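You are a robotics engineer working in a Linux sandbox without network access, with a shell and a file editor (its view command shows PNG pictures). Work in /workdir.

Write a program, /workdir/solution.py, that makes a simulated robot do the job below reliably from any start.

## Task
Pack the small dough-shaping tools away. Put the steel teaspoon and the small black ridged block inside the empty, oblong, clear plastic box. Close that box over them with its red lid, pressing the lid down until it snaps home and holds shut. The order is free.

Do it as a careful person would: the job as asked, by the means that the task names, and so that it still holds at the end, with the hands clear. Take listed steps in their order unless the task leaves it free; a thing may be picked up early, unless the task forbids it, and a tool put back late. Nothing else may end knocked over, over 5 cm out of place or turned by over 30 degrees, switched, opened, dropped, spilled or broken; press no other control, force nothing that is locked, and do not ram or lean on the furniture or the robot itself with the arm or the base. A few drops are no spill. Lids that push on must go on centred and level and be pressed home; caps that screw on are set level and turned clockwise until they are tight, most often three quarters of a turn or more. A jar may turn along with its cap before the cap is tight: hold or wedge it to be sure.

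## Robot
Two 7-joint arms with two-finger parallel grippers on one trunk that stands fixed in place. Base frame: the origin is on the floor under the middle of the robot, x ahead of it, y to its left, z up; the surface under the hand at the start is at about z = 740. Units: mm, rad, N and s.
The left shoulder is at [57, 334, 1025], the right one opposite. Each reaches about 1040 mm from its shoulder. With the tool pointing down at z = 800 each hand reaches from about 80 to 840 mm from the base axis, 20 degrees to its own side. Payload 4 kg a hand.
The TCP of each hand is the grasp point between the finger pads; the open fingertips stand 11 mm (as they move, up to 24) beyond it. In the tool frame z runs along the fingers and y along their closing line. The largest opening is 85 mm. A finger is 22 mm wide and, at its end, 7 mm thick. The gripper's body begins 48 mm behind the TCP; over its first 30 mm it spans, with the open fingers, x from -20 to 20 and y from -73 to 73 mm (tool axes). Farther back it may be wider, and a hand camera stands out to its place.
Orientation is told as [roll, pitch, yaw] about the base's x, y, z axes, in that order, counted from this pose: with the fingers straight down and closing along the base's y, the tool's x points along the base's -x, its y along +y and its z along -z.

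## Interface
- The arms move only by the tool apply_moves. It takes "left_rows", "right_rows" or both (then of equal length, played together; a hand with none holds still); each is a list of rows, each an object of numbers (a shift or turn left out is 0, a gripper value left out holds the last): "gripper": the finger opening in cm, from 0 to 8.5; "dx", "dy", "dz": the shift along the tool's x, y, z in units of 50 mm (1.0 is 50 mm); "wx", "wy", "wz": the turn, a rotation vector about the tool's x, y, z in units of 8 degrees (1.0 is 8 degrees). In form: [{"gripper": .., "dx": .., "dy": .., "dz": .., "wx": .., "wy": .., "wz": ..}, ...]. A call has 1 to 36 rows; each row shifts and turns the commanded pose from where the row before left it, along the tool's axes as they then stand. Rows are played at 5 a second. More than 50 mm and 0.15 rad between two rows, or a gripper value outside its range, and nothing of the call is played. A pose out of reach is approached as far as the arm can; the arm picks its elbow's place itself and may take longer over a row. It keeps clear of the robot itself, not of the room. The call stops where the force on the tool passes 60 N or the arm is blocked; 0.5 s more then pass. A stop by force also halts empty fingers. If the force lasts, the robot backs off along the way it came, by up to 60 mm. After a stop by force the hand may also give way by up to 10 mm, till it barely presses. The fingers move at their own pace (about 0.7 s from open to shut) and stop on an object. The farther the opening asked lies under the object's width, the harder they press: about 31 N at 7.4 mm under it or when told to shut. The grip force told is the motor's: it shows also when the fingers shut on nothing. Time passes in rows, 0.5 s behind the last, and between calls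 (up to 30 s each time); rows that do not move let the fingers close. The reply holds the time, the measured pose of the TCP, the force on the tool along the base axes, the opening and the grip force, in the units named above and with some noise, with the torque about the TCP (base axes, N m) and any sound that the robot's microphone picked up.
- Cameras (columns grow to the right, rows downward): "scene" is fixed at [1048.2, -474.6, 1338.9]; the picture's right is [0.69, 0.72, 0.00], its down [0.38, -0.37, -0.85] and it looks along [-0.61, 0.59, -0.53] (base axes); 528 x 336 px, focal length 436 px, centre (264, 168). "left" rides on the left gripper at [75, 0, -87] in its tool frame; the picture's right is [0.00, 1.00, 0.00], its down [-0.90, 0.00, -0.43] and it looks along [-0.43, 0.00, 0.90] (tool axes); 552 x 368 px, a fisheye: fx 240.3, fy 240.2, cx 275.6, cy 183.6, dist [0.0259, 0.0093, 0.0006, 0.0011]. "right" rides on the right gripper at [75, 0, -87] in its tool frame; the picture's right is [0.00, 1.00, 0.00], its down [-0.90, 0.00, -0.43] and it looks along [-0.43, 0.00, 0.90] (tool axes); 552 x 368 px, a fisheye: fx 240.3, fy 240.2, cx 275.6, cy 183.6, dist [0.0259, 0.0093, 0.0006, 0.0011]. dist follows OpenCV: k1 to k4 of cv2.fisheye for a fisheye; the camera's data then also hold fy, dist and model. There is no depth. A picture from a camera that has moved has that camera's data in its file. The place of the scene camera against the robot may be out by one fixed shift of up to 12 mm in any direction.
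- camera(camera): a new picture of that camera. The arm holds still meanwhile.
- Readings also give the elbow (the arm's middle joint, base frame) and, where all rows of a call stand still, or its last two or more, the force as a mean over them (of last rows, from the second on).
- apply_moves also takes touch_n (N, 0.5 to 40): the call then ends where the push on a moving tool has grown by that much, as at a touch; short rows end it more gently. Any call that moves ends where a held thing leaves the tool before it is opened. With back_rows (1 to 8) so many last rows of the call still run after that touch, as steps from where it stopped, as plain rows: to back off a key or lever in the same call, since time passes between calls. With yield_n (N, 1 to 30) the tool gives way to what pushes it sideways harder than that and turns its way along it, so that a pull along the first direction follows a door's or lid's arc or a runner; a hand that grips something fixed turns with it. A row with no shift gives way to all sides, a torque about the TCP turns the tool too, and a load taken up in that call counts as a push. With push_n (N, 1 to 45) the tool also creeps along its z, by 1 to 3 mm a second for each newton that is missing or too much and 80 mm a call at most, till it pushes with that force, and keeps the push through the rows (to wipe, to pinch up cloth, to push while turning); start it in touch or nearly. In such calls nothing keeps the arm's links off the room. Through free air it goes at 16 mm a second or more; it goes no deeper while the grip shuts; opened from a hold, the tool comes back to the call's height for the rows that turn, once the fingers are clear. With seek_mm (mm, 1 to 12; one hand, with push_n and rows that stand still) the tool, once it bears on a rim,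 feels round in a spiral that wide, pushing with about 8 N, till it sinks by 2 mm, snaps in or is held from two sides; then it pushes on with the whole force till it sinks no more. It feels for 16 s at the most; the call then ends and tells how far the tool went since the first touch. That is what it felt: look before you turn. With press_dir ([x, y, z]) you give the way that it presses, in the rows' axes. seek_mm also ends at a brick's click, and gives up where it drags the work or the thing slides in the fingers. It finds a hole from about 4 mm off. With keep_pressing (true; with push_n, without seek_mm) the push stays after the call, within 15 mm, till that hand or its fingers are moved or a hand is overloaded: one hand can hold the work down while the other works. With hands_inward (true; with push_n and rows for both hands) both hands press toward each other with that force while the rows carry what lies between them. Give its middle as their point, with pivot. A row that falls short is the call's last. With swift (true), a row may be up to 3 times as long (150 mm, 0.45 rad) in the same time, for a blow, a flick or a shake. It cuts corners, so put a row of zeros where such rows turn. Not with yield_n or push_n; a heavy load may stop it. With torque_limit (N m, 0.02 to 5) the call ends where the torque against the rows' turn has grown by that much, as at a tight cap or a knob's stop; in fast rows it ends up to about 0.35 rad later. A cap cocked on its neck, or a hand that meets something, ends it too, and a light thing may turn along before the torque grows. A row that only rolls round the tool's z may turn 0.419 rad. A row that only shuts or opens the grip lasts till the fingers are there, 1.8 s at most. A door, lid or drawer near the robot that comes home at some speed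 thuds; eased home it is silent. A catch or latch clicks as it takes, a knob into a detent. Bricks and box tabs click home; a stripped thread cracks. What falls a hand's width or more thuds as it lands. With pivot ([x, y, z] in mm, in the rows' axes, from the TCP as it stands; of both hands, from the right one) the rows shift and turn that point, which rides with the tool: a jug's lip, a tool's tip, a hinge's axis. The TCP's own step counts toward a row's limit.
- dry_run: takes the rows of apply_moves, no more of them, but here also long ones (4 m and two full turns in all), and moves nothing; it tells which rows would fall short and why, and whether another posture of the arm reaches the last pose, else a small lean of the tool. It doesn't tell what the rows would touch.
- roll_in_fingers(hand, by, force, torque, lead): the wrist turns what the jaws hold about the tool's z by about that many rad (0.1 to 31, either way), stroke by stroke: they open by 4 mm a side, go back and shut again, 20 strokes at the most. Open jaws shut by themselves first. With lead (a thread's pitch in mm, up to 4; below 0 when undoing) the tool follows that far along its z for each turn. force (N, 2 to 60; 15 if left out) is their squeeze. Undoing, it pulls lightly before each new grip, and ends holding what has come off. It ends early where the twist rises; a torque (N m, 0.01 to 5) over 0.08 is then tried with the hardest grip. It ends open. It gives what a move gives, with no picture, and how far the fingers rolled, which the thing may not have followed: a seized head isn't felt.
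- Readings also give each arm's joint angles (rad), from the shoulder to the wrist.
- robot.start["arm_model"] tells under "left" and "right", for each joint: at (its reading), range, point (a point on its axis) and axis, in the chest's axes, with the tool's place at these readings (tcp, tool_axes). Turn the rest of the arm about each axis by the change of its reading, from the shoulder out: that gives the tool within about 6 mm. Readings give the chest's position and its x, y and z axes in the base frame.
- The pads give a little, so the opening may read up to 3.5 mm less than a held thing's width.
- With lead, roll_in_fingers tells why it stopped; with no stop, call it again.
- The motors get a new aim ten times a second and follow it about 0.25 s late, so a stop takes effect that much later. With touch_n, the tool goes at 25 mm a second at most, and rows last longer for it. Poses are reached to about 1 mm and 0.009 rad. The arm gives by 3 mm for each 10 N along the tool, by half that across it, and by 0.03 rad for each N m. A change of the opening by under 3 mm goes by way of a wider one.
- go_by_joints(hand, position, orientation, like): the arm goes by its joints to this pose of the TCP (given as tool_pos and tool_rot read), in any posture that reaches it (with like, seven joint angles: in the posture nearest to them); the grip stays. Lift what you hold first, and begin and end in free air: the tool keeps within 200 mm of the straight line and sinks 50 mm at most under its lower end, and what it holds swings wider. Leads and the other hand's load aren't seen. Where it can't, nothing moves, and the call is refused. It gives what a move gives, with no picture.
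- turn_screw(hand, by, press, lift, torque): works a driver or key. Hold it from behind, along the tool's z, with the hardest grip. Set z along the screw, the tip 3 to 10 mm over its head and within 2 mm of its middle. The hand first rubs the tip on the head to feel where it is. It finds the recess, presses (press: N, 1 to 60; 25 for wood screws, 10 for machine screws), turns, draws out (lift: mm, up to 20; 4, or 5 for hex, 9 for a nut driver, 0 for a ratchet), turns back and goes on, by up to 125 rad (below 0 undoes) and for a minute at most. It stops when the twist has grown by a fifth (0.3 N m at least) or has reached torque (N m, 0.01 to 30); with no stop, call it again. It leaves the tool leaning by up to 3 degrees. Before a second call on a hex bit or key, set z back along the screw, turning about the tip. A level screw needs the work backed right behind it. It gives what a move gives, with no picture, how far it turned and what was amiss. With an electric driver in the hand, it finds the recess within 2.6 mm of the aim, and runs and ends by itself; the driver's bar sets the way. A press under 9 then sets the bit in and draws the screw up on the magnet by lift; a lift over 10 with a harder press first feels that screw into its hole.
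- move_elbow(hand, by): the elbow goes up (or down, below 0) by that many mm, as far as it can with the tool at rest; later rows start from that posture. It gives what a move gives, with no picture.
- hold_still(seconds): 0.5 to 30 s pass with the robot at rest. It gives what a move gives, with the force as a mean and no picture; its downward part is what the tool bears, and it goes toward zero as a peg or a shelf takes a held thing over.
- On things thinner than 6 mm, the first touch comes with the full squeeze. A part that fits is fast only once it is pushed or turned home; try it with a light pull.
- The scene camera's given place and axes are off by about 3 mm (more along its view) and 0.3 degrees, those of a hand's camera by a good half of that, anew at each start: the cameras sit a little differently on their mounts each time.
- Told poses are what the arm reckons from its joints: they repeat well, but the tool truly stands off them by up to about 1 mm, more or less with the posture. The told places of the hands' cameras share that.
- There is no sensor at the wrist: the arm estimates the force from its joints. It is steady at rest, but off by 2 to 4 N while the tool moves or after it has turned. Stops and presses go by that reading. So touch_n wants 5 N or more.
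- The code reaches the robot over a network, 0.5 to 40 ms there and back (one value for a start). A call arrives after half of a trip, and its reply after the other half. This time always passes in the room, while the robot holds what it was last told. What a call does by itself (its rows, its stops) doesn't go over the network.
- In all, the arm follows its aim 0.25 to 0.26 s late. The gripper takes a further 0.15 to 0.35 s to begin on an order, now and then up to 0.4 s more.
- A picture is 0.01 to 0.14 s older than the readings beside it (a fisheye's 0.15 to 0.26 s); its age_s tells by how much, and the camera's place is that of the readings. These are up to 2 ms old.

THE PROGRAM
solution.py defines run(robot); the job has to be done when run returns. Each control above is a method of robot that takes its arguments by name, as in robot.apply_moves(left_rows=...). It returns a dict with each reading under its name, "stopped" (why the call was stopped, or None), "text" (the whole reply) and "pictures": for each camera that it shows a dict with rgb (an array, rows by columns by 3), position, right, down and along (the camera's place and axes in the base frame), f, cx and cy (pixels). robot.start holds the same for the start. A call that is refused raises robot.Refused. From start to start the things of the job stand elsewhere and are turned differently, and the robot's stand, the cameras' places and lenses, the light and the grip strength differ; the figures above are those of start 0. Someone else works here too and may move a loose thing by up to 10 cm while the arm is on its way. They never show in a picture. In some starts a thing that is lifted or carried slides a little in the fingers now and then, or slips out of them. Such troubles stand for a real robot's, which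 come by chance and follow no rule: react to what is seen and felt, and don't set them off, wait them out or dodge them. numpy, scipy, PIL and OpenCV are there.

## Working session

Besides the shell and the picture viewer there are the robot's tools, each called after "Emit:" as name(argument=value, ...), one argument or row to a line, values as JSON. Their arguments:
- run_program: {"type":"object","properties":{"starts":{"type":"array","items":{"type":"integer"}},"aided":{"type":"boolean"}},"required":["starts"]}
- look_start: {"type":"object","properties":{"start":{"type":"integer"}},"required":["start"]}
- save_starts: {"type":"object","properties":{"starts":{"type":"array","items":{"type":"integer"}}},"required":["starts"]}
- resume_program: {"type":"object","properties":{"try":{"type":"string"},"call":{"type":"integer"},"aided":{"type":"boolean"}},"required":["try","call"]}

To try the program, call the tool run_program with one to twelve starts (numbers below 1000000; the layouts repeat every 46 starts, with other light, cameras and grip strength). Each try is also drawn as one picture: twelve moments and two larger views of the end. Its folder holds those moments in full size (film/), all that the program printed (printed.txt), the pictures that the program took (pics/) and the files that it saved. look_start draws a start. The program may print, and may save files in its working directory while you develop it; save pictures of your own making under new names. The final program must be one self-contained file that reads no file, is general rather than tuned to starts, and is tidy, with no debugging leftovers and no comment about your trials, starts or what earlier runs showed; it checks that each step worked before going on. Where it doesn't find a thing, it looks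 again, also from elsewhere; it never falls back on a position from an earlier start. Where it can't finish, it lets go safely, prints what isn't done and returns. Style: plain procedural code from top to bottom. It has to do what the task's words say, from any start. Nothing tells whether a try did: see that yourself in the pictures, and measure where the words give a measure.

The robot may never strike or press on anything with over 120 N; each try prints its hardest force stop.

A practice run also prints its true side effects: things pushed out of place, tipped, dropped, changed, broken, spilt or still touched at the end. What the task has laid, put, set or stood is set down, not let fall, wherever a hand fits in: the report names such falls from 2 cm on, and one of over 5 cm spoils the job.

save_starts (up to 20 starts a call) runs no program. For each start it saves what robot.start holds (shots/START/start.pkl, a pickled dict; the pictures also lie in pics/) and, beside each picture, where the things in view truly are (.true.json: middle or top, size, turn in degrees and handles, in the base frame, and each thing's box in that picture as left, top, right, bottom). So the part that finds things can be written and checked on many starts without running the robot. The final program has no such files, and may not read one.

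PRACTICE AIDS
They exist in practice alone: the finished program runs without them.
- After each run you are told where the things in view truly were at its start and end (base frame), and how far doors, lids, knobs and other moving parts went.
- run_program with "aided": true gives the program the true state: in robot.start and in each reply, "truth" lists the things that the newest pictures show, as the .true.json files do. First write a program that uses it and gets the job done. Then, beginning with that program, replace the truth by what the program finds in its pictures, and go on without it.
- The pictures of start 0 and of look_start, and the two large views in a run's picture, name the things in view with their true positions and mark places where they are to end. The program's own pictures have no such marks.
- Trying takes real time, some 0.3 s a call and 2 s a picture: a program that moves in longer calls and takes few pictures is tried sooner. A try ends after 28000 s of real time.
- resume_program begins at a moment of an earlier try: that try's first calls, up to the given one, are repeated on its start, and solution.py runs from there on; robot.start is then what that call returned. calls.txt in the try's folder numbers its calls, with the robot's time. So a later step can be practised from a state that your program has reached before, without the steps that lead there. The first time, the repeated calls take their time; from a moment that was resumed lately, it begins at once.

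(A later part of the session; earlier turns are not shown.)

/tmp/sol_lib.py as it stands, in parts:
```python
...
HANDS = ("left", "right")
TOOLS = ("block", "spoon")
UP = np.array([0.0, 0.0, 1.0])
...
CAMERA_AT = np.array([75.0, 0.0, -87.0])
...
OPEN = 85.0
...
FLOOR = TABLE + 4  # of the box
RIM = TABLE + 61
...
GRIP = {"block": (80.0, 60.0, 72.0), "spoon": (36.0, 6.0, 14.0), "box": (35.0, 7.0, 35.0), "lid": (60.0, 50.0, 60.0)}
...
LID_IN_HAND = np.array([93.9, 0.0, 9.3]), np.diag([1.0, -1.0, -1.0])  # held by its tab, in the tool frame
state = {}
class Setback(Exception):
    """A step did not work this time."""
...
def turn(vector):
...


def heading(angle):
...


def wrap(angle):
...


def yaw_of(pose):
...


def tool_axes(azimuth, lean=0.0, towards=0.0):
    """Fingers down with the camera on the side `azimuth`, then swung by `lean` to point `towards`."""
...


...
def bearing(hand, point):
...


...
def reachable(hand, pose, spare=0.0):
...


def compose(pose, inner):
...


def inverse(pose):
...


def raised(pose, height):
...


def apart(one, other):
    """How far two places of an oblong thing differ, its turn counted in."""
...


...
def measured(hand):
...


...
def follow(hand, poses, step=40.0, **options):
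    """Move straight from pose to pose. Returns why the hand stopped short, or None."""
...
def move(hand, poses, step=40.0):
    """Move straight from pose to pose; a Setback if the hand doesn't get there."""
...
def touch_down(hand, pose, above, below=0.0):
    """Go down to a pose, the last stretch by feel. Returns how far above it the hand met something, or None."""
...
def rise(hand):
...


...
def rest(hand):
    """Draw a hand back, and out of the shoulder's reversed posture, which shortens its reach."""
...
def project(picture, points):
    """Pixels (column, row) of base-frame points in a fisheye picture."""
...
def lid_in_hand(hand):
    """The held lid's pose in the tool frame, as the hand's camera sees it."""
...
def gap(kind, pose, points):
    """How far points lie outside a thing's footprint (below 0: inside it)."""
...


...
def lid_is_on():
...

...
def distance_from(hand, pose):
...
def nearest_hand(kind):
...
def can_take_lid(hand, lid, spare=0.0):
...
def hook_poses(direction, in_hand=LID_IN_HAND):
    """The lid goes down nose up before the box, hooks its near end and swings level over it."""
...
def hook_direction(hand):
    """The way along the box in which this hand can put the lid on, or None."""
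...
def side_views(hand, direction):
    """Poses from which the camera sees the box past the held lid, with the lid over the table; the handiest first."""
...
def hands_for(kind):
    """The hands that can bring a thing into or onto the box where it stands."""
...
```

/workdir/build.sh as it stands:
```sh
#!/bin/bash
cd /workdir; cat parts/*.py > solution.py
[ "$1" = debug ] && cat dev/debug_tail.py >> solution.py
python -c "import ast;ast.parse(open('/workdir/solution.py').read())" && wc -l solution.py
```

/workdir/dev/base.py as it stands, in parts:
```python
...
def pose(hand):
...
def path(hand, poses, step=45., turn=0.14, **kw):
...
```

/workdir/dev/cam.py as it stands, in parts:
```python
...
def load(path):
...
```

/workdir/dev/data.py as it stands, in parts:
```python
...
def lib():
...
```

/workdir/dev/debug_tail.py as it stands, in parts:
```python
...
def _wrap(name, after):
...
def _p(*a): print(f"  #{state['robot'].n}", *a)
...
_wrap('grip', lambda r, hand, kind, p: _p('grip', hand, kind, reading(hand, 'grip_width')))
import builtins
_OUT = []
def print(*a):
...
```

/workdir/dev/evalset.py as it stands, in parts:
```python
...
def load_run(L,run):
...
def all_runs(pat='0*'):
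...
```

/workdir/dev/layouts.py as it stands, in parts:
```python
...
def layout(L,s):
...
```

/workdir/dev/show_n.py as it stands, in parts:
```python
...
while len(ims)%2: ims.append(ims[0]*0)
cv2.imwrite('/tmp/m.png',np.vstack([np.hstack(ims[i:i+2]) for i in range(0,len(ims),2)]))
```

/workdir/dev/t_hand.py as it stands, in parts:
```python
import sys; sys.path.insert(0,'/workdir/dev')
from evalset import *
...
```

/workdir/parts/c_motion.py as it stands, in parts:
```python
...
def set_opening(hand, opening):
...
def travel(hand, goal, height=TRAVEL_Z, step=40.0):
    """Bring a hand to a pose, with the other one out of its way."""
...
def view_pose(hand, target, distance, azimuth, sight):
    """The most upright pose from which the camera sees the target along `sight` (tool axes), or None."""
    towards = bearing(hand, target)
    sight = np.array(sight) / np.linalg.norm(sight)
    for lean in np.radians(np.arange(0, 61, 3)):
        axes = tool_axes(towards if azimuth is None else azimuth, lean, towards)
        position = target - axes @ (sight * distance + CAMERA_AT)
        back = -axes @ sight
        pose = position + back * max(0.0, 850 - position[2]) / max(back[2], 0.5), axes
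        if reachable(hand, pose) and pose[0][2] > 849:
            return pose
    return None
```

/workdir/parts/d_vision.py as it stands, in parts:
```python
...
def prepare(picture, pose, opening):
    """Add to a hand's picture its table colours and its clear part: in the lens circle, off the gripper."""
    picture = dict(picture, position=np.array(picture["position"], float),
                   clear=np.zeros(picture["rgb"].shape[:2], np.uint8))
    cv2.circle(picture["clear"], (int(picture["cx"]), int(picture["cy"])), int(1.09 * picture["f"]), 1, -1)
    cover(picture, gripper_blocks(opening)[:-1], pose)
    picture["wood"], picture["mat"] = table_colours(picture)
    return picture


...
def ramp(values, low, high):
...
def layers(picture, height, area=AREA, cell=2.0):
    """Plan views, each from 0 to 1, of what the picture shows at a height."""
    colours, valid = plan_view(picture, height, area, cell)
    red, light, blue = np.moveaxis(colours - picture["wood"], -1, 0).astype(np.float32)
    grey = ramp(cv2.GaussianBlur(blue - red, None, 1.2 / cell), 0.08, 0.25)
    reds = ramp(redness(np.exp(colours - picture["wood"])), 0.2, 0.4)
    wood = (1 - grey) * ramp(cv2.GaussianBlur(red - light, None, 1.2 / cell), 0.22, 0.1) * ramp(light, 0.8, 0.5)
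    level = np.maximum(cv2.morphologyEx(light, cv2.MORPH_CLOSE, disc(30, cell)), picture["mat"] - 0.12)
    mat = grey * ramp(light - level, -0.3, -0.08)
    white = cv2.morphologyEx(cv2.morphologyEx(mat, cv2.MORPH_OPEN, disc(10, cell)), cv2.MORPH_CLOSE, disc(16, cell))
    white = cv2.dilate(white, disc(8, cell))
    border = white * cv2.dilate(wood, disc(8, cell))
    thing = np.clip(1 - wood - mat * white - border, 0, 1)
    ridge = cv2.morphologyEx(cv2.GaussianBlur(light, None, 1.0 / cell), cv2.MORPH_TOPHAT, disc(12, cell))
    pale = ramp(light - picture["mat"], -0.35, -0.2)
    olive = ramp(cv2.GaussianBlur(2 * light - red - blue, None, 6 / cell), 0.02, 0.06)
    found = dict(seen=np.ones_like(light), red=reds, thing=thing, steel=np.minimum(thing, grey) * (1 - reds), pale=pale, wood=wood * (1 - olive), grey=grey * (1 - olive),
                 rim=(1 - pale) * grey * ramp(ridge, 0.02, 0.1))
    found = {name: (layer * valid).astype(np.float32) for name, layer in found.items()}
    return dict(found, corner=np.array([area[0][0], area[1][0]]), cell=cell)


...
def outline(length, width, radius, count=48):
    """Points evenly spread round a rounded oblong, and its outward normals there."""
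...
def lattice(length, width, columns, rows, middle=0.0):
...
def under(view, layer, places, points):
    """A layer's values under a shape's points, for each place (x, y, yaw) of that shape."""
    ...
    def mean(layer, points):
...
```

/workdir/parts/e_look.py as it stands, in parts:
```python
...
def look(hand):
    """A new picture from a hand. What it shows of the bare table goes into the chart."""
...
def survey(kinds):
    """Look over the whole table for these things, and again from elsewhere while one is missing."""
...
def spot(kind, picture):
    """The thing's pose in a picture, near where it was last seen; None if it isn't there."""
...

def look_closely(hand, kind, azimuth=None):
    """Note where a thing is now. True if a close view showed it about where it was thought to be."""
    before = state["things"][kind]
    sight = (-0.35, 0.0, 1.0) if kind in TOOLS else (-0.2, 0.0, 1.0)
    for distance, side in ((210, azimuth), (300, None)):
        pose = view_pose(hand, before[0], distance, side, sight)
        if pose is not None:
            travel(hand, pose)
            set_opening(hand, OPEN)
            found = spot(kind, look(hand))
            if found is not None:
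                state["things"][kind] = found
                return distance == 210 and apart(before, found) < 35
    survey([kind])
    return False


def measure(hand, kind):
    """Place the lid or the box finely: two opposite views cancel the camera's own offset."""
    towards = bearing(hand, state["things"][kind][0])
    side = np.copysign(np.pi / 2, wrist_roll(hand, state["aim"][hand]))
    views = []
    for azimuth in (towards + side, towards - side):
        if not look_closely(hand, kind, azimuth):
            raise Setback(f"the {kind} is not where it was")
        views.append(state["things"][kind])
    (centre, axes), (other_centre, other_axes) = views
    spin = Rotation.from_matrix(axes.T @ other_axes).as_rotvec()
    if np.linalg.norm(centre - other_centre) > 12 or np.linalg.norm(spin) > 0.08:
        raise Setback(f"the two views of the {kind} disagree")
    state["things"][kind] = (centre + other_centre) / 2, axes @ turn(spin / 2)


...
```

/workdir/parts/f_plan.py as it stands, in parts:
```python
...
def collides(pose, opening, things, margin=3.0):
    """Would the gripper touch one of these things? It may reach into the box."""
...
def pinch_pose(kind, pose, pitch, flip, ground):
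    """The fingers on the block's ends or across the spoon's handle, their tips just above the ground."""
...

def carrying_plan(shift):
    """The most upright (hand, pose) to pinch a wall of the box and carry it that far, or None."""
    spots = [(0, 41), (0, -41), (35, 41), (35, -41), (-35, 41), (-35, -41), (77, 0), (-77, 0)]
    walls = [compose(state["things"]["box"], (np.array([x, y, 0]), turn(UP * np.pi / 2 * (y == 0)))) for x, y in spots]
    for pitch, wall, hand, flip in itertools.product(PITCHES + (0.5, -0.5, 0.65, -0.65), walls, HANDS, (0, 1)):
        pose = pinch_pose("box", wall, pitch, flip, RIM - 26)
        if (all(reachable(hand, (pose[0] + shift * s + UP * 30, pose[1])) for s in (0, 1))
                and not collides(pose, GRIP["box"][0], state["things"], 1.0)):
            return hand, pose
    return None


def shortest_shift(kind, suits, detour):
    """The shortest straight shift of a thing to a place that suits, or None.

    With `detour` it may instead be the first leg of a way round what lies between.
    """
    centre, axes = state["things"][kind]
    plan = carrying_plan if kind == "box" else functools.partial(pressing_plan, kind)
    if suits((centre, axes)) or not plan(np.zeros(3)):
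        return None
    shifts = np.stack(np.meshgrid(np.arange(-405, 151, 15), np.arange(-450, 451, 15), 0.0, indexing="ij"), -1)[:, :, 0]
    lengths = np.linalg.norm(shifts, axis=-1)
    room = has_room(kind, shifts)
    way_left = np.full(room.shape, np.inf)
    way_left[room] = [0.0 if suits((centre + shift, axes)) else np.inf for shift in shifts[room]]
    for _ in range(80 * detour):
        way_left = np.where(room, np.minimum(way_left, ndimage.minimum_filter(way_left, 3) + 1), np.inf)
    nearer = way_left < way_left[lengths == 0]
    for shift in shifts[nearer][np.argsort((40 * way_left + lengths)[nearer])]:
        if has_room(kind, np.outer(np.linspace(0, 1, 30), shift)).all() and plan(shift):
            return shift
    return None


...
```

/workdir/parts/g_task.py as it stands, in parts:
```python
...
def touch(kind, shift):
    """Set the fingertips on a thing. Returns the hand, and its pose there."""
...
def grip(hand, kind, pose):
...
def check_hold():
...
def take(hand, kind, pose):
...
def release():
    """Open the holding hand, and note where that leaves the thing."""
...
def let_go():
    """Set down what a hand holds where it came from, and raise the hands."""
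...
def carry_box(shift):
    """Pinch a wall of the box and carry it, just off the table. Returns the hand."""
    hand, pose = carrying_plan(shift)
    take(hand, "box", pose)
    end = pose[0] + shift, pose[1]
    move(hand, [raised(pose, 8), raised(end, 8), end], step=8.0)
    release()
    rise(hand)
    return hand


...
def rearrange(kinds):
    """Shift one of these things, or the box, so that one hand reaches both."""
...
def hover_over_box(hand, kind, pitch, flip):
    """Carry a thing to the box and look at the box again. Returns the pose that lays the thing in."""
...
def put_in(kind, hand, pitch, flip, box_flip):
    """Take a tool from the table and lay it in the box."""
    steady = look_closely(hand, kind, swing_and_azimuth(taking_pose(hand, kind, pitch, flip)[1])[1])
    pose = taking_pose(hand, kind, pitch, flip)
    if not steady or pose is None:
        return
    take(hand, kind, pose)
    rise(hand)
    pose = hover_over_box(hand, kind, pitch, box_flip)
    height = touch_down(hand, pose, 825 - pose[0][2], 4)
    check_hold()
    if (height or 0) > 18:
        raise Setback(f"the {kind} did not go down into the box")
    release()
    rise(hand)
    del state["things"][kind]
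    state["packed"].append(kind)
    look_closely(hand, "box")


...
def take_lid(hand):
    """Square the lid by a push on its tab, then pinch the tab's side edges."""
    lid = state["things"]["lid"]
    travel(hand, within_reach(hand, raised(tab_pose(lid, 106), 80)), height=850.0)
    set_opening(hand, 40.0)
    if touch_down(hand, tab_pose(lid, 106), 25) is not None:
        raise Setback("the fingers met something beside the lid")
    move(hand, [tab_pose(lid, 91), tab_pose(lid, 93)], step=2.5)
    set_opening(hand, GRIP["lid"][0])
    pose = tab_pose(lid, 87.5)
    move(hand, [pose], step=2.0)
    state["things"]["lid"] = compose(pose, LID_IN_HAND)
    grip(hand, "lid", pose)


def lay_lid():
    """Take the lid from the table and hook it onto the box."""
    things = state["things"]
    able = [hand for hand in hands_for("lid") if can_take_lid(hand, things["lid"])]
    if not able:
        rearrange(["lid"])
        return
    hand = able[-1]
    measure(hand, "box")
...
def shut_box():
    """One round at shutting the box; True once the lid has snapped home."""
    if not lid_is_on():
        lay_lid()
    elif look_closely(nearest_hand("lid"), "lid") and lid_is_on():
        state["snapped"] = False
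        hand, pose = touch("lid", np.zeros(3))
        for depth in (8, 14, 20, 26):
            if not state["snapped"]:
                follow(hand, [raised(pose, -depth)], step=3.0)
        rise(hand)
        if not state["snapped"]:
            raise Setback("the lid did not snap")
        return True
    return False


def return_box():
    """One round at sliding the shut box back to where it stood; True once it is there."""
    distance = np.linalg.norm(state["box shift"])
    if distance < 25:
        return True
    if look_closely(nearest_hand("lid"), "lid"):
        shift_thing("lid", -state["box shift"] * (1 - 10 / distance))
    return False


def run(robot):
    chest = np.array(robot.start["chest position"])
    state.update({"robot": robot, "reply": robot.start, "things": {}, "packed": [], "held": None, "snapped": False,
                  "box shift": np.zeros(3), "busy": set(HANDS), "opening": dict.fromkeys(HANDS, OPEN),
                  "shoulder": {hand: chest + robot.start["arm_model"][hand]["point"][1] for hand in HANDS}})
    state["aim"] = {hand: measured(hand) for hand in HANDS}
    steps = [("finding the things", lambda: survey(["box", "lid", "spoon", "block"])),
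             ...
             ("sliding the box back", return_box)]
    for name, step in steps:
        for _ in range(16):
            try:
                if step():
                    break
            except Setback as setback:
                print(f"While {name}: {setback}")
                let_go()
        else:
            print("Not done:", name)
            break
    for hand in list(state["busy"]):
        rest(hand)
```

```bash
cd /workdir && cat > /tmp/pairs.py <<'EOF'
import pickle,numpy as np
R=pickle.load(open('/tmp/RL.pkl','rb')); np.set_printoptions(precision=1,suppress=True)
close=[r for r in R if r['d']<260 and r['seen']>0.8]
for a,b in zip(close,close[1:]):
    if a['run']==b['run'] and a['hand']==b['hand']=='right' and (a['tag']==b['tag']=='lid' or a['tag'] is None and b['n']-a['n']==2): print(a['run'],a['hand'],a['e'][:2],b['e'][:2],(a['e']+b['e'])[:2]/2)
EOF
python /tmp/pairs.py
python - <<'EOF'
p='/workdir/parts/d_vision.py'; s=open(p).read()
s=s.replace('''position=np.array(picture["position"], float),''','''position=pose[0] + pose[1] @ CAMERA_AT,''')
open(p,'w').write(s)
EOF
python dev/t_lid.py | tail -3; python /tmp/pairs.py; python dev/t_hand.py
```

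```text
012_start13 right [2.3 0.2] [-1.4  2.3] [0.5 1.3]
012_start4 right [0.6 3.3] [ 0.8 -1.4] [0.7 0.9]
012_start9 right [ 0.4 -1.2] [ 0.4 -3.2] [ 0.4 -2.2]
013_start0 right [ 1.8 -0.6] [-1.4  2.5] [0.2 1. ]
013_start1 right [ 3.3 -1.9] [-1.4  0.8] [ 1.  -0.5]
013_start10 right [-0.3 -1.7] [1.1 0. ] [ 0.4 -0.8]
013_start12 right [1.2 0.1] [-2.1  0.5] [-0.4  0.3]
013_start15 right [-0.1  2. ] [ 0.7 -3.5] [ 0.3 -0.7]
013_start16 right [ 1.  -0.8] [ 0.9 -0.2] [ 0.9 -0.5]
013_start17 right [-0.4 -2.6] [-0.6 -0. ] [-0.5 -1.3]
013_start19 right [-1.  -0.3] [-1.5 -0.7] [-1.2 -0.5]
013_start2 right [ 0.1 -0.8] [-2.   1.1] [-1.   0.2]
013_start3 right [ 0.2 -2.5] [-1.5  1.8] [-0.7 -0.3]
013_start6 right [2.2 0.4] [-2.3 -3.5] [-0.  -1.6]
013_start8 right [-0.5 -2.9] [1.9 0.2] [ 0.7 -1.3]
014_start22 right [ 0.1 -1.4] [-0.7 -1.8] [-0.3 -1.6]
014_start23 right [-1.3 -1.3] [0.6 1.6] [-0.4  0.1]
014_start24 right [ 0.6 -0.8] [-3.  -1.6] [-1.2 -1.2]
014_start25 right [ 3.7 -2.2] [-1.3  1.3] [ 1.2 -0.4]
014_start29 right [ 2.6 -0.8] [-3.8 -0. ] [-0.6 -0.4]
019_start0 right [-0.9  1.1] [ 2.  -0.9] [0.6 0.1]
019_start1 right [-1.6  0.8] [ 2.6 -1.7] [ 0.5 -0.4]
022_start12 right [-2.4  0.8] [1.1 1. ] [-0.7  0.9]
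far missed 0 of 94 flipped 0 wrong z 0
close rms [1.61 1.43 0.29 0.19]
pairs 20 [0.36 0.67 0.   0.17] [0.8 1.7 0.  0.4]
012_start13 right [ 1.7 -0.9] [-1.6  1.4] [0.1 0.3]
012_start4 right [-0.   2.6] [-0. -2.] [-0.   0.3]
012_start9 right [-0.4 -0.5] [-0.3 -2.9] [-0.3 -1.7]
013_start0 right [ 1.5 -1.4] [-1.8  1.2] [-0.1 -0.1]
013_start1 right [ 2.7 -1.4] [-1.9  1. ] [ 0.4 -0.2]
013_start10 right [ 0.1 -1. ] [1.5 0.4] [ 0.8 -0.3]
013_start12 right [ 1.7 -0.7] [-1.8 -0.5] [-0.  -0.6]
013_start15 right [-0.6  2.3] [ 0.6 -3.1] [-0.  -0.4]
013_start16 right [ 0.3 -1.4] [ 0.2 -1.4] [ 0.2 -1.4]
013_start17 right [-0.1 -1.6] [-0.6  0.7] [-0.4 -0.4]
013_start19 right [ 0.1 -0.3] [-0.8 -0.3] [-0.3 -0.3]
013_start2 right [ 0.6 -0.2] [-1.6  1. ] [-0.5  0.4]
013_start3 right [ 0.2 -1.8] [-1.1  2.2] [-0.5  0.2]
013_start6 right [2.  1.7] [-2.3 -2.6] [-0.2 -0.4]
013_start8 right [-1.2 -2. ] [1.3 0.5] [ 0.  -0.8]
014_start22 right [ 0.7 -0.5] [-0.2 -0.8] [ 0.2 -0.6]
014_start23 right [-0.3 -0.9] [1.6 1.3] [0.7 0.2]
014_start24 right [ 1.3 -0.4] [-2.3 -1.8] [-0.5 -1.1]
014_start25 right [ 2.7 -2.6] [-2.2  1.4] [ 0.3 -0.6]
014_start29 right [ 3.2 -0.6] [-3.   0.1] [ 0.1 -0.2]
019_start0 right [-1.4 -0.1] [ 1.5 -1.6] [ 0.1 -0.8]
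019_start1 right [-2.2  1. ] [ 2.1 -1.7] [-0.1 -0.3]
022_start12 right [-1.9 -0.5] [1.4 0.2] [-0.2 -0.1]
019_start0 69 right [93.9 -0.4  2.3] [-0.2  0.1  0.5] true in hand [92.7  0.6  9. ] tilt 3 2.9
019_start0 71 right [94.8 -0.3  9. ] [ 0.2 -4.5  0.4] true in hand [93.3  0.4 15.2] tilt 5 4.6
019_start0 73 right [95.3 -1.1  9. ] [-2.  -4.5  0.4] true in hand [92.8 -0.2 15.5] tilt 17 17.7
019_start1 79 right [94.6 -1.1  5.9] [0.  0.  0.3] true in hand [93.  -0.1  9.2] tilt 3 2.9
019_start1 81 right [94.7 -1.   5.8] [-0.5  0.1  0.2] true in hand [93.8  0.3  9.6] tilt 1 0.8
019_start1 83 right [94.9 -1.   5.9] [-0.3  0.1  0.3] true in hand [92.9  0.5 10. ] tilt 22 22.2
022_start12 93 right [92.3 -2.1 10.1] [-0.6  0.  -0.4] true in hand [92.4 -0.8  9.5] tilt 3 2.8
022_start12 96 right [92.2 -2.1 10.4] [ 0.1 -0.2 -0.6] true in hand [91.7 -0.6  9.3] tilt 12 12.0
022_start12 98 right [92.4 -2.2 10.2] [ 0.1 -0.2 -0.3] true in hand [92.1 -0.6  8.9] tilt 21 21.6
022_start12 102 right [92.7 -2.4 10.2] [-0.4 -0.1 -0.5] true in hand [92.5 -0.8  9.2] tilt 1 0.7
```

```bash
cd /workdir && cat > dev/show_in.py <<'EOF'
import sys; sys.path.insert(0,'/workdir/dev')
from evalset import *
L=lib(); ims=[]
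for r in all_runs(*sys.argv[1:2]):
    seen=set()
    for p in load_run(L,r):
        if not p['things'] or 'box' not in p['things'] or p['held'] or 'box' not in p['truth']: continue
        packed=tuple(k for k in L.TOOLS if k not in p['things'])
        t=p['truth']['box']; c=np.r_[t['centre'][:2],750]
        if not packed or np.linalg.norm(p['position']-c)>290 or p['truth']['lid']['centre'][2]>780: continue
        key=(packed,round(np.arctan2(p['right'][1],p['right'][0])))
        if key in seen: continue
        seen.add(key)
        u,v=np.meshgrid(np.arange(-110,110,0.7),np.arange(-75,75,0.7))
        pts=c+np.stack([u,v,0*u],-1)@L.turn(L.UP*np.radians(t['yaw'])).T
        im=cv2.remap(p['rgb'][:,:,::-1].copy(),L.project(p,pts),None,cv2.INTER_CUBIC)
        cv2.putText(im,f"{p['run']}:{p['n']} {len(packed)}",(3,12),0,0.4,(0,255,255)); ims.append(im)
ims=ims[:25]
while len(ims)%5: ims.append(ims[0]*0)
cv2.imwrite('/tmp/m.png',np.vstack([np.hstack(ims[i:i+5]) for i in range(0,len(ims),5)]))
EOF
python dev/show_in.py '0[12][92]'
```

```text
(no output)
```

View /tmp/m.png

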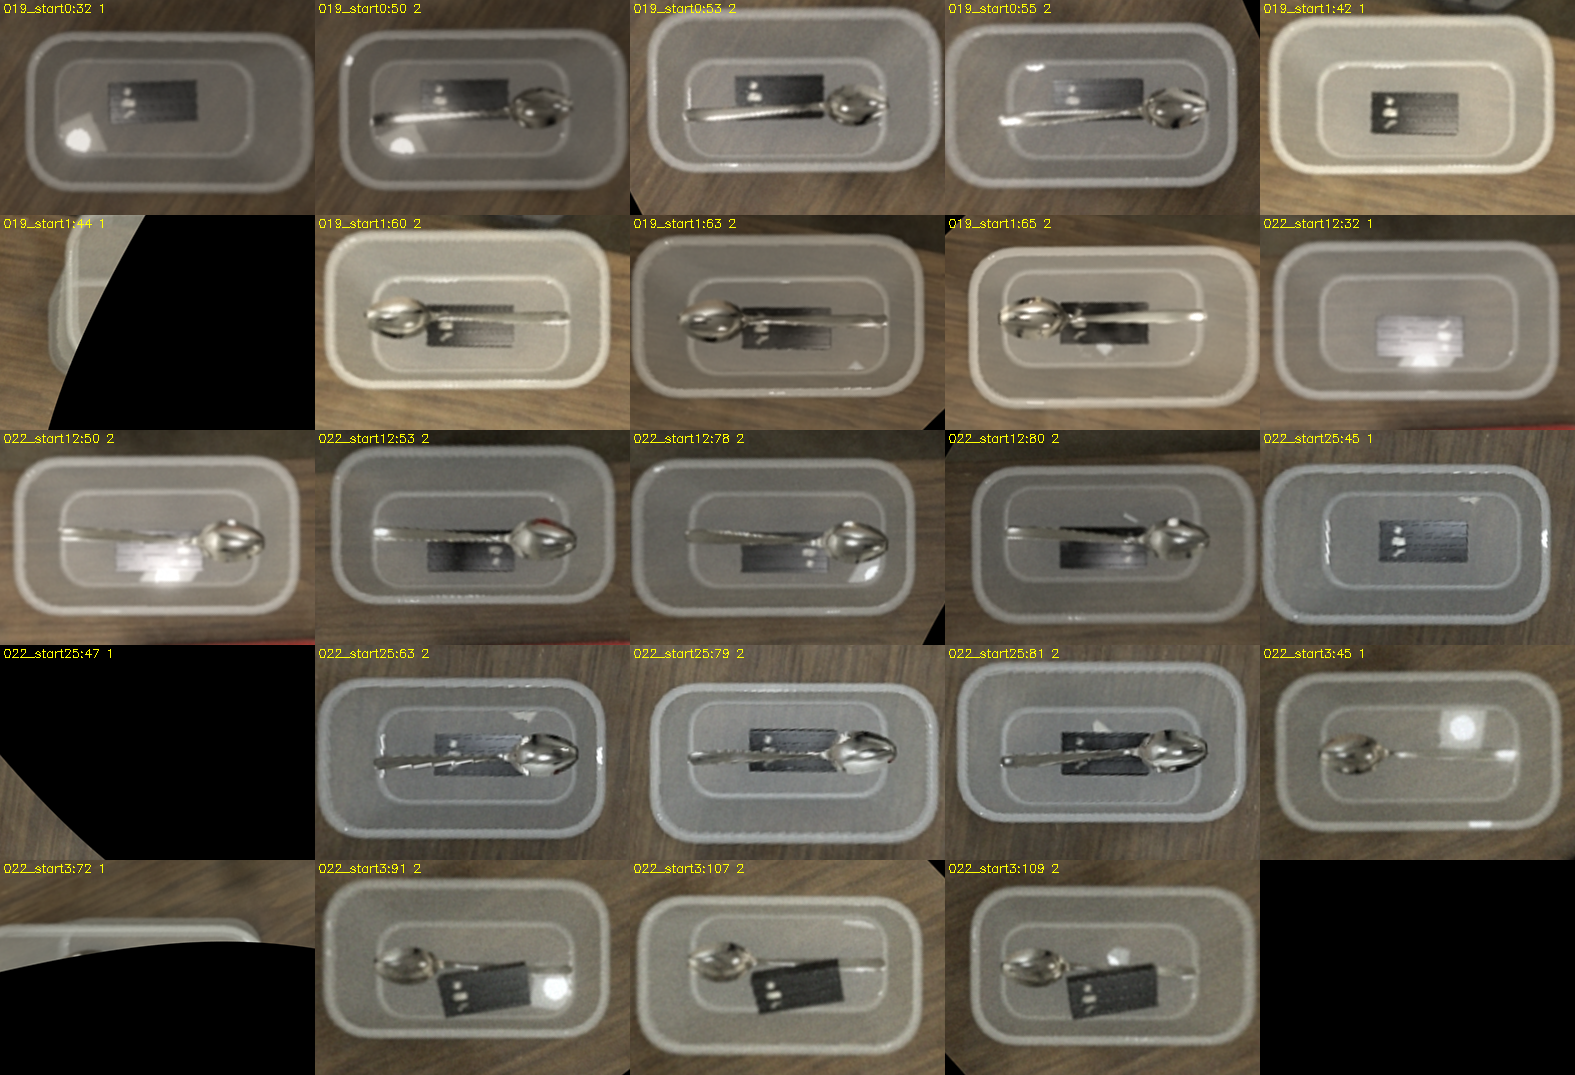

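```bash
cd /workdir && cat dev/t_plan.py dev/layouts.py; grep -n "slip\|left the tool\|thud" -B3 -A3 runs/01[89]_start0/calls.txt | cut -c1-220 | head -60; cat runs/022_start9/trace.txt | head -30
```

```text
import sys,time,functools; sys.path.insert(0,'/workdir/dev')
from layouts import *
from multiprocessing import Pool
L=lib()
np.set_printoptions(precision=0,suppress=True)
def plan(th):
    out=[]; L.state['packed']=[]
    def do(kind,sh):
        p=L.carrying_plan(sh) if kind=='box' else L.pressing_plan(kind,sh)
        out.append(f"<{kind} {sh[:2]} {p[0][0]} lean{np.degrees(np.arccos(min(1,-p[1][1][2,2]))):.0f}>")
        th[kind]=th[kind][0]+sh,th[kind][1]
    def together(kinds): do(*L.rearranging_plan(kinds))
    try:
        for _ in range(10):
            left=[k for k in ('block','spoon') if k in th]
            if not left: break
            for kind in left:
                p=L.packing_plan(kind)
                if p:
                    lp=L.laying_pose(p[0],kind,p[1],p[3]); lv=L.pinch_pose(kind,th['box'],p[1],p[3],744)
                    out.append(f"{kind}:{p[0][0]} p{p[1]} l{L.Rotation.from_matrix(lv[1].T@lp[1]).magnitude():.2f}"); del th[kind]; L.state['packed'].append(kind); break
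            else: together(sorted(left,key=lambda k:th[k][0][0]))
        else: out.append('FAIL')
        for _ in range(6):
            hands=L.hands_for('lid'); able=[h for h in hands if L.can_take_lid(h,th['lid'])]
            if able:
                h=able[-1]; L.state['aim']={h:L.tab_pose(th['lid'],90)}
                out.append(f'lid:{h[0]} views {len(L.side_views(h,L.hook_direction(h)))}'); break
            together(['lid'])
        else: out.append('FAIL')
    except L.Setback as e: out.append('FAIL '+str(e))
    return out
def job(s):
    th=layout(L,s%30); t0=time.time()
    if s>=30:
        rng=np.random.default_rng(s); e=L.near_edge()
        while True:
            def put(k,x,y): th[k]=(np.array([e+rng.uniform(*x),rng.uniform(*y),L.HEIGHT[k]]),L.turn(L.UP*rng.uniform(-np.pi,np.pi)))
            put('box',(60,350),(-180,310)); put('block',(30,460),(-200,500)); put('spoon',(60,420),(-50,560))
            if all(L.gap(a,th[a],L.footprint(b,th[b])).min()>25 for a in th for b in th if a!=b) and all(L.footprint(k,th[k])[:,0].min()>e-5 for k in th) and all(min(L.distance_from(h,th[k]) for h in L.HANDS)<(900 if k=='box' else 980) for k in th): break
    d=' '.join(f"{k[:2]}({v[0][0]:.0f},{v[0][1]:.0f},{np.degrees(L.yaw_of(v)):.0f})" for k,v in th.items())
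    o=' '.join(plan(th))
    return s,o+' %.1fs'%(time.time()-t0),d
if __name__=='__main__':
    with Pool(2) as P:
        R=P.map(job,range(int(sys.argv[1]),int(sys.argv[2])),1)
    for s,o,d in R:
        if s<30 and '<' in o: print(s,o)
        elif 'FAIL' in o or o.count('<')>5: print(s,d,'\n     ',o)
    print('fails',sum('FAIL' in o for s,o,d in R),'box moved',sum('<box' in o for s,o,d in R),'no views',sum('views 0' in o for s,o,d in R),'max t',max(float(o.split()[-1][:-1]) for s,o,d in R))
import sys,time,pickle; sys.path.insert(0,'/workdir/dev')
from data import *
N={'block':'small ridged block','spoon':'teaspoon','lid':'lid','box':'food box'}
LID={int(r.split('start')[-1]):json.load(open(r+'/log.json'))[-1]['truth']['lid'] for r in runs()}
def layout(L,s):
    T={}
    for c in ['scene','left','right']:
        for t in json.load(open(f'/workdir/shots/{s}/pics/000_{c}.true.json'))['things']:
            if 'centre' in t: T[t['name']]=t
    T.setdefault('lid',LID.get(s,dict(centre=[780,-220,753],yaw=-90)))
    th={k:(np.r_[T[n]['centre'][:2],L.HEIGHT[k]],L.turn(L.UP*np.radians(T[n]['yaw']))@L.turn([0,0.055*(k=='lid'),0])) for k,n in N.items()}
    L.state.update(things=th,shoulder={'left':np.array([60,335,1025.]),'right':np.array([60,-335,1025.])},chart=dict(corner=np.array([420,-480.]),cell=2.0,bare=np.ones((350,600))))
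    edge=th['lid'][0][0]-200
    L.near_edge=lambda: edge
    return th
if __name__=='__main__':
    L=lib()
    for s in range(30):
        th=layout(L,s)
        print(s,' '.join(f"{k[:2]}({v[0][0]:.0f},{v[0][1]:.0f},{np.degrees(L.yaw_of(v)):.0f})" for k,v in th.items()),'d box %.0f %.0f'%tuple(L.distance_from(h,th['box']) for h in L.HANDS), 'matgap %.0f'%(th['lid'][0][0]+200-L.footprint('box',th['box'])[:,0].max()))
  #14 survey box at [891.6 -57.1 801. ] yaw 41 err [ 0.6 -1.1] -0.4 truez 770.0 tilt 0
  #14 survey lid at [ 781.2 -271.8  753. ] yaw -90 err [ 1.2 -1.8] 0.1 truez 753.0 tilt 3
  #14 survey spoon at [748.8 172.9 747. ] yaw 57 err [1.8 0.9] 0.4 truez 747.0 tilt 0
  #14 survey block at [938.6 226.2 747. ] yaw 146 err [ 2.6 -1.8] -1.4 truez 746.0 tilt 0
  #14 edge 600.0
  #14 rearrange ['spoon', 'block'] ('box', array([-180.,   60.,    0.]))
  #17 spot box at [892.3 -57.6 801. ] yaw 41 err [ 1.3 -1.6] -0.4 truez 770.0 tilt 0
  #17 rearrange ['spoon', 'block'] ('box', array([-180.,   60.,    0.]))
  #21 touch_down None z 804.0 w 34.8
While putting the spoon and the block in the box: the box is not in the grip, which reads 0.0 mm
  #24 rearrange ['spoon', 'block'] ('box', array([-180.,   60.,    0.]))
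  #27 spot box at [967.1 -29.6 801. ] yaw 40 err [ 1.1 -0.6] 0.2 truez 770.0 tilt 0
While putting the spoon and the block in the box: no hand can bring the spoon or the block to the box
While putting the spoon and the block in the box: no hand can bring the spoon or the block to the box
While putting the spoon and the block in the box: no hand can bring the spoon or the block to the box
While putting the spoon and the block in the box: no hand can bring the spoon or the block to the box
While putting the spoon and the block in the box: no hand can bring the spoon or the block to the box
While putting the spoon and the block in the box: no hand can bring the spoon or the block to the box
While putting the spoon and the block in the box: no hand can bring the spoon or the block to the box
While putting the spoon and the block in the box: no hand can bring the spoon or the block to the box
While putting the spoon and the block in the box: no hand can bring the spoon or the block to the box
While putting the spoon and the block in the box: no hand can bring the spoon or the block to the box
While putting the spoon and the block in the box: no hand can bring the spoon or the block to the box
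While putting the spoon and the block in the box: no hand can bring the spoon or the block to the box
While putting the spoon and the block in the box: no hand can bring the spoon or the block to the box
While putting the spoon and the block in the box: no hand can bring the spoon or the block to the box
Not done: putting the spoon and the block in the box
END clock 77.8 calls 28 cpu 32
```

```bash
cd /workdir && grep -h "left the tool\|thud" -B2 -A2 runs/01[6-9]_start*/printed.txt | cut -c1-200 | head -50; sed -n 20,34p runs/022_start12/calls.txt | cut -c1-200
```

```text
  #43 touch_down 26.053311511614197 z 814.7 w 6.5
While putting the spoon in the box: the spoon did not go down into the box
      #45 t=87.8 left stop=stopped in row 14 (left hand): the held thing left the tool; the commanded pose is now the measured one [] F=[0.6, 1.6, -0.3] w=0.0
Traceback (most recent call last):
  File "solution.py", line 961, in run
--
  File "solution.py", line 184, in move
    raise Setback(f"the {hand} hand stopped short: {stopped or 'out of reach'}")
<run_path>.Setback: the left hand stopped short: stopped in row 14 (left hand): the held thing left the tool; the commanded pose is now the measured one
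--
  #135 spot box None (true [695.0, 55.0, 770.0])
While putting the spoon in the box: the box is not where it was
      #138 t=215.0 left stop=stopped in row 1 (left hand): the held thing left the tool; the commanded pose is now the measured one [] F=[-0.4, 1.7, -2.2] w=0.0
While setting the spoon down: the left hand stopped short: stopped in row 1 (left hand): the held thing left the tool; the commanded pose is now the measured one
  #139 plan spoon ('left', 0.17, 1, 1)
  #142 spot spoon at [763.3 316.3 747. ] yaw -152 err [-0.7 -1.7] 1.2 truez 747.0 tilt 13
--
  #158 spot box None (true [695.0, 55.0, 770.0])
While putting the spoon in the box: the box is not where it was
      #160 t=243.4 left stop=None ['heard: thud'] F=[0.2, -0.2, 0.3] w=0.0
      #161 t=244.2 left stop=stopped in row 2 (left hand): the held thing left the tool; the commanded pose is now the measured one [] F=[-1.2, 0.4, 2.3] w=0.0
While setting the spoon down: the left hand stopped short: stopped in row 2 (left hand): the held thing left the tool; the commanded pose is now the measured one
  #162 plan spoon ('left', 0.17, 1, 1)
  #165 spot spoon at [764.6 357.7 747. ] yaw 169 err [-1.4  0.7] -0.2 truez 747.0 tilt 0
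20 46.3 s apply_moves
21 48.1 s apply_moves
22 49.7 s apply_moves
23 53.4 s apply_moves
24 53.4 s camera
25 55.3 s apply_moves
26 56.0 s apply_moves
27 59.7 s apply_moves
28 60.9 s apply_moves
29 62.4 s apply_moves
30 64.6 s apply_moves
31 65.8 s apply_moves
32 65.8 s camera
33 70.0 s apply_moves
34 70.0 s camera
```

```bash
cd /workdir && python - <<'EOF'
p='parts/f_plan.py'; s=open(p).read()
a=s.index('def carrying_plan'); b=s.index('def shortest_shift')
s=s[:a]+'''def carrying_plan(shift):
    """The most upright (hand, pose) to pinch a wall of the box and carry it that far, or None."""
    spots = [(x, y, 0.0) for x in (0, 35, -35) for y in (41, -41)]
    spots += [(x, y, np.pi / 2) for y in (0, 12, -12) for x in (77, -77)]
    walls = [compose(state["things"]["box"], (np.array([x, y, 0]), turn(UP * yaw))) for x, y, yaw in spots]
    for pitch, sign, wall, hand, flip in itertools.product(np.arange(0, 1.2, 0.16), (1, -1), walls, HANDS, (0, 1)):
        pose = pinch_pose("box", wall, sign * pitch, flip, RIM - min(26, 35 - 15 * pitch))
        if (all(reachable(hand, (pose[0] + shift * s + UP * 30, pose[1])) for s in (0, 1))
                and not collides(pose, GRIP["box"][0], state["things"], 1.0)):
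            return hand, pose
    return None


'''+s[b:]
open(p,'w').write(s)
EOF
cat > /tmp/reach.py <<'EOF'
import sys; sys.path.insert(0,'/workdir/dev')
from layouts import *
L=lib(); th=layout(L,9); del th['spoon'],th['block'],th['lid']
for yaw in range(0,91,15):
    out=[]
    for d in range(860,1041,20):
        th['box']=(np.array([60+d,-335,801.]),L.turn(L.UP*np.radians(yaw)))
        p=L.carrying_plan(np.array([-150,0,0.]))
        out.append('%d:%s'%(d,'--' if p is None else '%2.0f'%np.degrees(np.arccos(-p[1][1][2,2]))))
    print(yaw,' '.join(out))
EOF
python /tmp/reach.py
```

```text
0 860:28 880:28 900:28 920:37 940:37 960:46 980:46 1000:55 1020:55 1040:--
15 860:18 880:28 900:28 920:37 940:37 960:46 980:46 1000:55 1020:55 1040:--
30 860:28 880:28 900:37 920:37 940:46 960:46 980:55 1000:-- 1020:-- 1040:--
45 860:28 880:28 900:37 920:46 940:55 960:-- 980:-- 1000:-- 1020:-- 1040:--
60 860:28 880:28 900:37 920:37 940:46 960:46 980:55 1000:-- 1020:-- 1040:--
75 860:28 880:28 900:37 920:37 940:46 960:46 980:55 1000:55 1020:-- 1040:--
90 860:28 880:37 900:37 920:46 940:46 960:55 980:55 1000:-- 1020:-- 1040:--
```

```bash
cd /workdir && python - <<'EOF'
p='parts/e_look.py'; s=open(p).read()
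a=s.index('def look_closely'); b=s.index('def measure(')
s=s[:a]+'''def look_closely(hand, kind, azimuth=None):
    """Note where a thing is now. Returns the picture if a close view showed it about where it was thought to be."""
    before = state["things"][kind]
    towards = bearing(hand, before[0])
    roll = 0.0 if azimuth is None else wrap(azimuth - towards)
    sight = (-0.35, 0.0, 1.0) if kind in TOOLS else (-0.2, 0.0, 1.0)
    for distance, spin in ((210, roll), (210, roll - np.copysign(0.7, roll)), (300, 0.0)):
        pose = view_pose(hand, before[0], distance, towards + spin, sight)
        if pose is not None:
            travel(hand, pose)
            set_opening(hand, OPEN)
            picture = look(hand)
            found = spot(kind, picture)
            if found is not None:
                state["things"][kind] = found
                return picture if distance == 210 and apart(before, found) < 35 else None
    survey([kind])
    return None


'''+s[b:]
s+='''

def check_packed(kind):
    """Count a tool as packed once a picture shows it in the box, and not beside it."""
    hand = min(state["busy"] or HANDS, key=lambda hand: distance_from(hand, state["things"]["box"]))
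    for spin in (0.0, 0.0, 1.2, -1.2):
        picture = look_closely(hand, "box", bearing(hand, state["things"]["box"][0]) + spin)
        if picture and spot(kind, picture) is not None:
            break
        if picture and shows_in_box(kind, picture):
            del state["things"][kind]
            state["packed"].append(kind)
            return
    raise Setback(f"the {kind} does not show in the box")


def take_stock():
    """Find again whatever may have moved."""
    look_closely(nearest_hand("lid"), "lid")
    if not lid_is_on():
        look_closely(nearest_hand("box"), "box")
    for kind in [kind for kind in TOOLS if kind in state["things"]]:
        try:
            look_closely(nearest_hand(kind), kind)
        except Setback:
            check_packed(kind)
'''
open(p,'w').write(s)

p='parts/c_motion.py'; s=open(p).read()
s=s.replace("tool_axes(towards if azimuth is None else azimuth, lean, towards)","tool_axes(azimuth, lean, towards)")
open(p,'w').write(s)

p='parts/d_vision.py'; s=open(p).read()
s+='''

def contrast_in_box(kind, picture):
    """How clearly a tool stands out, darker than its surroundings, anywhere on the floor of the box."""
    box = state["things"]["box"]
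    x, y, _ = box[0]
    view = layers(picture, FLOOR + 11, ((x - 130, x + 130), (y - 130, y + 130)))
    if kind == "block":
        spots, yaws = lattice(80, 40, 21, 11), np.arange(0, np.pi, 0.13)
        inside, around, share = lattice(52, 20, 9, 4), outline(72, 40, 8, 32)[0], 60
    else:
        spots, yaws = lattice(24, 36, 9, 13), np.r_[np.arange(-0.3, 0.31, 0.06), np.pi + np.arange(-0.3, 0.31, 0.06)]
        inside, around, share = outline(38, 23, 11, 24)[0] + [47, 0], outline(54, 39, 19, 32)[0] + [47, 0], 30
    centres = box[0][:2] + spots @ box[1][:2, :2].T
    places = np.array([[*centre, yaw_of(box) + yaw] for centre in centres for yaw in yaws])
    contrasts = (np.percentile(under(view, "light", places, around), 30, axis=1)
                 - np.percentile(under(view, "light", places, inside), share, axis=1))
    return contrasts.max(), places[contrasts.argmax()]


def shows_in_box(kind, picture):
    return contrast_in_box(kind, picture)[0] > 0.1
'''
s=s.replace('''    found = dict(seen=np.ones_like(light), red=reds, thing=thing, steel=np.minimum(thing, grey) * (1 - reds), pale=pale, wood=wood * (1 - olive), grey=grey * (1 - olive),
                 rim=(1 - pale) * grey * ramp(ridge, 0.02, 0.1))''','''    found = dict(seen=np.ones_like(light), light=light, red=reds, thing=thing, pale=pale,
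                 steel=np.minimum(thing, grey) * (1 - reds), wood=wood * (1 - olive), grey=grey * (1 - olive),
                 rim=(1 - pale) * grey * ramp(ridge, 0.02, 0.1))''')
open(p,'w').write(s)
EOF
cat > dev/t_in.py <<'EOF'
import sys; sys.path.insert(0,'/workdir/dev')
from evalset import *
from multiprocessing import Pool
import pickle
cv2.setNumThreads(1)
L=lib()
def job(r):
    out=[]
    for p in load_run(L,r):
        T=p['truth']
        if p['held'] or 'box' not in T or T['lid']['centre'][2]>780: continue
        t=T['box']; box=(np.r_[t['centre'][:2],801.],L.turn(L.UP*np.radians(t['yaw'])))
        if np.linalg.norm(p['position']-box[0])>240: continue
        if L.under(L.layers(p,L.RIM),'seen',[np.r_[box[0][:2],L.yaw_of(box)]],L.outline(158,86,20)[0]).mean()<0.85: continue
        L.state['things']={'box':box}
        inside={k:bool(k in T and L.gap('box',box,np.array(T[k]['centre']))<0) or bool(p['things'] and k not in p['things']) for k in L.TOOLS}
        out.append(dict(f=p['file'][14:],n=p['n'],run=p['run'],inside=inside,c={k:L.contrast_in_box(k,p)[0] for k in L.TOOLS}))
    return out
if __name__=='__main__':
    with Pool(2) as P: R=sum(P.map(job,all_runs(*sys.argv[1:]),1),[])
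    for k,o in (L.TOOLS,L.TOOLS[::-1]):
        for a in (False,True):
            for b in (False,True):
                v=sorted(((round(float(r['c'][k]),2),r['run'][:3]+'_'+r['run'][9:]+':'+str(r['n'])) for r in R if r['inside'][k]==a and r['inside'][o]==b),reverse=not a)
                print(k,'IN' if a else 'out',o,'IN' if b else 'out',len(v),' '.join(f'{x}({y})' for x,y in v[:7]))
EOF
time python dev/t_in.py
```

```text
block out spoon out 43 0.08(013_10:None) 0.06(014_25:None) 0.06(014_25:None) 0.06(013_12:None) 0.05(013_1:None) 0.04(014_29:None) 0.04(013_6:None)
block out spoon IN 4 0.09(022_3:75) 0.06(022_3:45) 0.05(022_3:58) 0.05(022_3:47)
block IN spoon out 6 0.04(022_12:32) 0.23(022_25:45) 0.4(018_0:32) 0.4(019_0:32) 0.4(019_1:42) 0.47(018_1:36)
block IN spoon IN 73 0.09(022_12:64) 0.12(022_12:50) 0.16(022_25:63) 0.18(022_12:80) 0.25(022_12:78) 0.3(022_25:133) 0.3(022_25:99)
spoon out block out 43 0.21(022_25:16) 0.21(013_10:None) 0.19(013_6:None) 0.19(013_12:None) 0.17(013_10:None) 0.16(014_29:None) 0.16(014_25:None)
spoon out block IN 6 0.58(018_1:36) 0.54(018_0:32) 0.53(019_0:32) 0.51(019_1:42) 0.3(022_25:45) 0.14(022_12:32)
spoon IN block out 4 0.26(022_3:45) 0.32(022_3:47) 0.37(022_3:58) 0.42(022_3:75)
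spoon IN block IN 73 0.24(022_12:50) 0.24(022_12:64) 0.3(022_12:78) 0.37(022_25:133) 0.39(022_25:159) 0.39(022_25:183) 0.4(022_25:105)
real	0m16.810s
user	0m27.600s
sys	0m3.894s
```

```bash
cd /workdir && python - <<'EOF'
p='parts/g_task.py'; s=open(p).read()
s=s.replace('''    del state["things"][kind]
    state["packed"].append(kind)
    look_closely(hand, "box")
''','''    check_packed(kind)
''')
s=s.replace('''    hand, pose = carrying_plan(shift)
    take(hand, "box", pose)''','''    hand, pose = carrying_plan(shift)
    take(hand, "box", pose)''')
s=s.replace('''    pose = hover_over_box(hand, kind, pitch, box_flip)
''','''    pose = hover_over_box(hand, kind, pitch, box_flip)
    spot("box", look(hand))  # DEBUG
''')
a=s.index('def lay_lid'); b=s.index('def return_box')
s=s[:a]+'''def look_past_lid(hand, direction):
    """With the lid in the hand, make sure that the box still stands where it was measured."""
    views = side_views(hand, direction)[:2]
    for view in views:
        travel(hand, view, height=865.0, step=25.0)
        found = spot("box", look(hand))
        if found is not None and apart(found, state["things"]["box"]) < 14:
            return
    if views:
        raise Setback("the box is not where it was")


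def lay_lid(hand):
    """Take the lid from the table and hook it onto the box."""
    things = state["things"]
    measure(hand, "box")
    measure(hand, "lid")
    direction = hook_direction(hand)
    if direction is None or not can_take_lid(hand, things["lid"]):
        return
    take_lid(hand)
    state["lid from"] = hand, state["held"]["from"]
    first_sight = lid_in_hand(hand)
    move(hand, [raised(state["aim"][hand], 20)], step=5.0)
    look_past_lid(hand, direction)
    travel(hand, raised(hook_poses(direction)[0], 25), height=865.0, step=25.0)
    check_hold()
    in_hand = compose(compose(lid_in_hand(hand), inverse(first_sight)), LID_IN_HAND)
    poses = hook_poses(direction, in_hand)
    move(hand, poses[:1], step=15.0)
    move(hand, poses[1:2], step=8.0)
    move(hand, poses[2:], step=3.0)
    check_hold()
    lid_in_hand(hand)
    if touch_down(hand, poses[-1], 0, 12) is None:
        raise Setback("the box is not under the lid")
    lid_in_hand(hand)
    release()
    things["lid"] = things["box"][0] + 7 * heading(direction), turn(UP * direction)
    move(hand, [(poses[-1][0] - 12 * heading(direction), poses[-1][1])], step=4.0)
    rise(hand)


def press_lid():
    """Press on the middle of the lid, harder and harder. True if it snaps home."""
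    hand, pose = touch("lid", np.zeros(3))
    for depth in (8, 14, 20, 26):
        follow(hand, [raised(pose, -depth)], step=3.0)
        if state["snapped"]:
            break
    rise(hand)
    return state["snapped"]


def take_lid_off():
    """Lift a lid that sits badly off the box, and lay it back on the table."""
    hand, place = state["lid from"]
    measure(hand, "lid")
    take_lid(hand)
    state["held"]["from"] = place
    raise Setback("the lid did not snap")


def shut_box():
    """One round at shutting the box; True once the lid has snapped home."""
    if not lid_is_on():
        able = [hand for hand in hands_for("lid") if can_take_lid(hand, state["things"]["lid"])]
        if able:
            lay_lid(able[-1])
        else:
            rearrange(["lid"])
    elif look_closely(nearest_hand("lid"), "lid") and lid_is_on():
        if press_lid():
            return True
        take_lid_off()
    return False


'''+s[b:]
s=s.replace('''    grip(hand, "lid", pose)
''','''    state["snapped"] = False
    grip(hand, "lid", pose)
''')
a=s.index('    for name, step in steps:')
s=s[:a]+'''    for name, step in steps:
        unsure = False
        for _ in range(16):
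            try:
                if unsure and name != steps[0][0]:
                    take_stock()
                unsure = False
                if step():
                    break
            except (Setback, robot.Refused) as setback:
                print(f"While {name}: {setback}")
                let_go()
                unsure = True
        else:
            print("Not done:", name)
            break
    for hand in list(state["busy"]):
        rest(hand)
'''
open(p,'w').write(s)
p='parts/d_vision.py'; s=open(p).read()
s=s.replace('contrast_in_box(kind, picture)[0] > 0.1','contrast_in_box(kind, picture)[0] > 0.13')
open(p,'w').write(s)
p='dev/debug_tail.py'; s=open(p).read()
s=s.replace("import builtins","_wrap('contrast_in_box', lambda r, kind, p: _p('in box', kind, '%.2f' % r[0]))\nimport builtins")
open(p,'w').write(s)
EOF
./build.sh debug
```

```text
1250 solution.py
```

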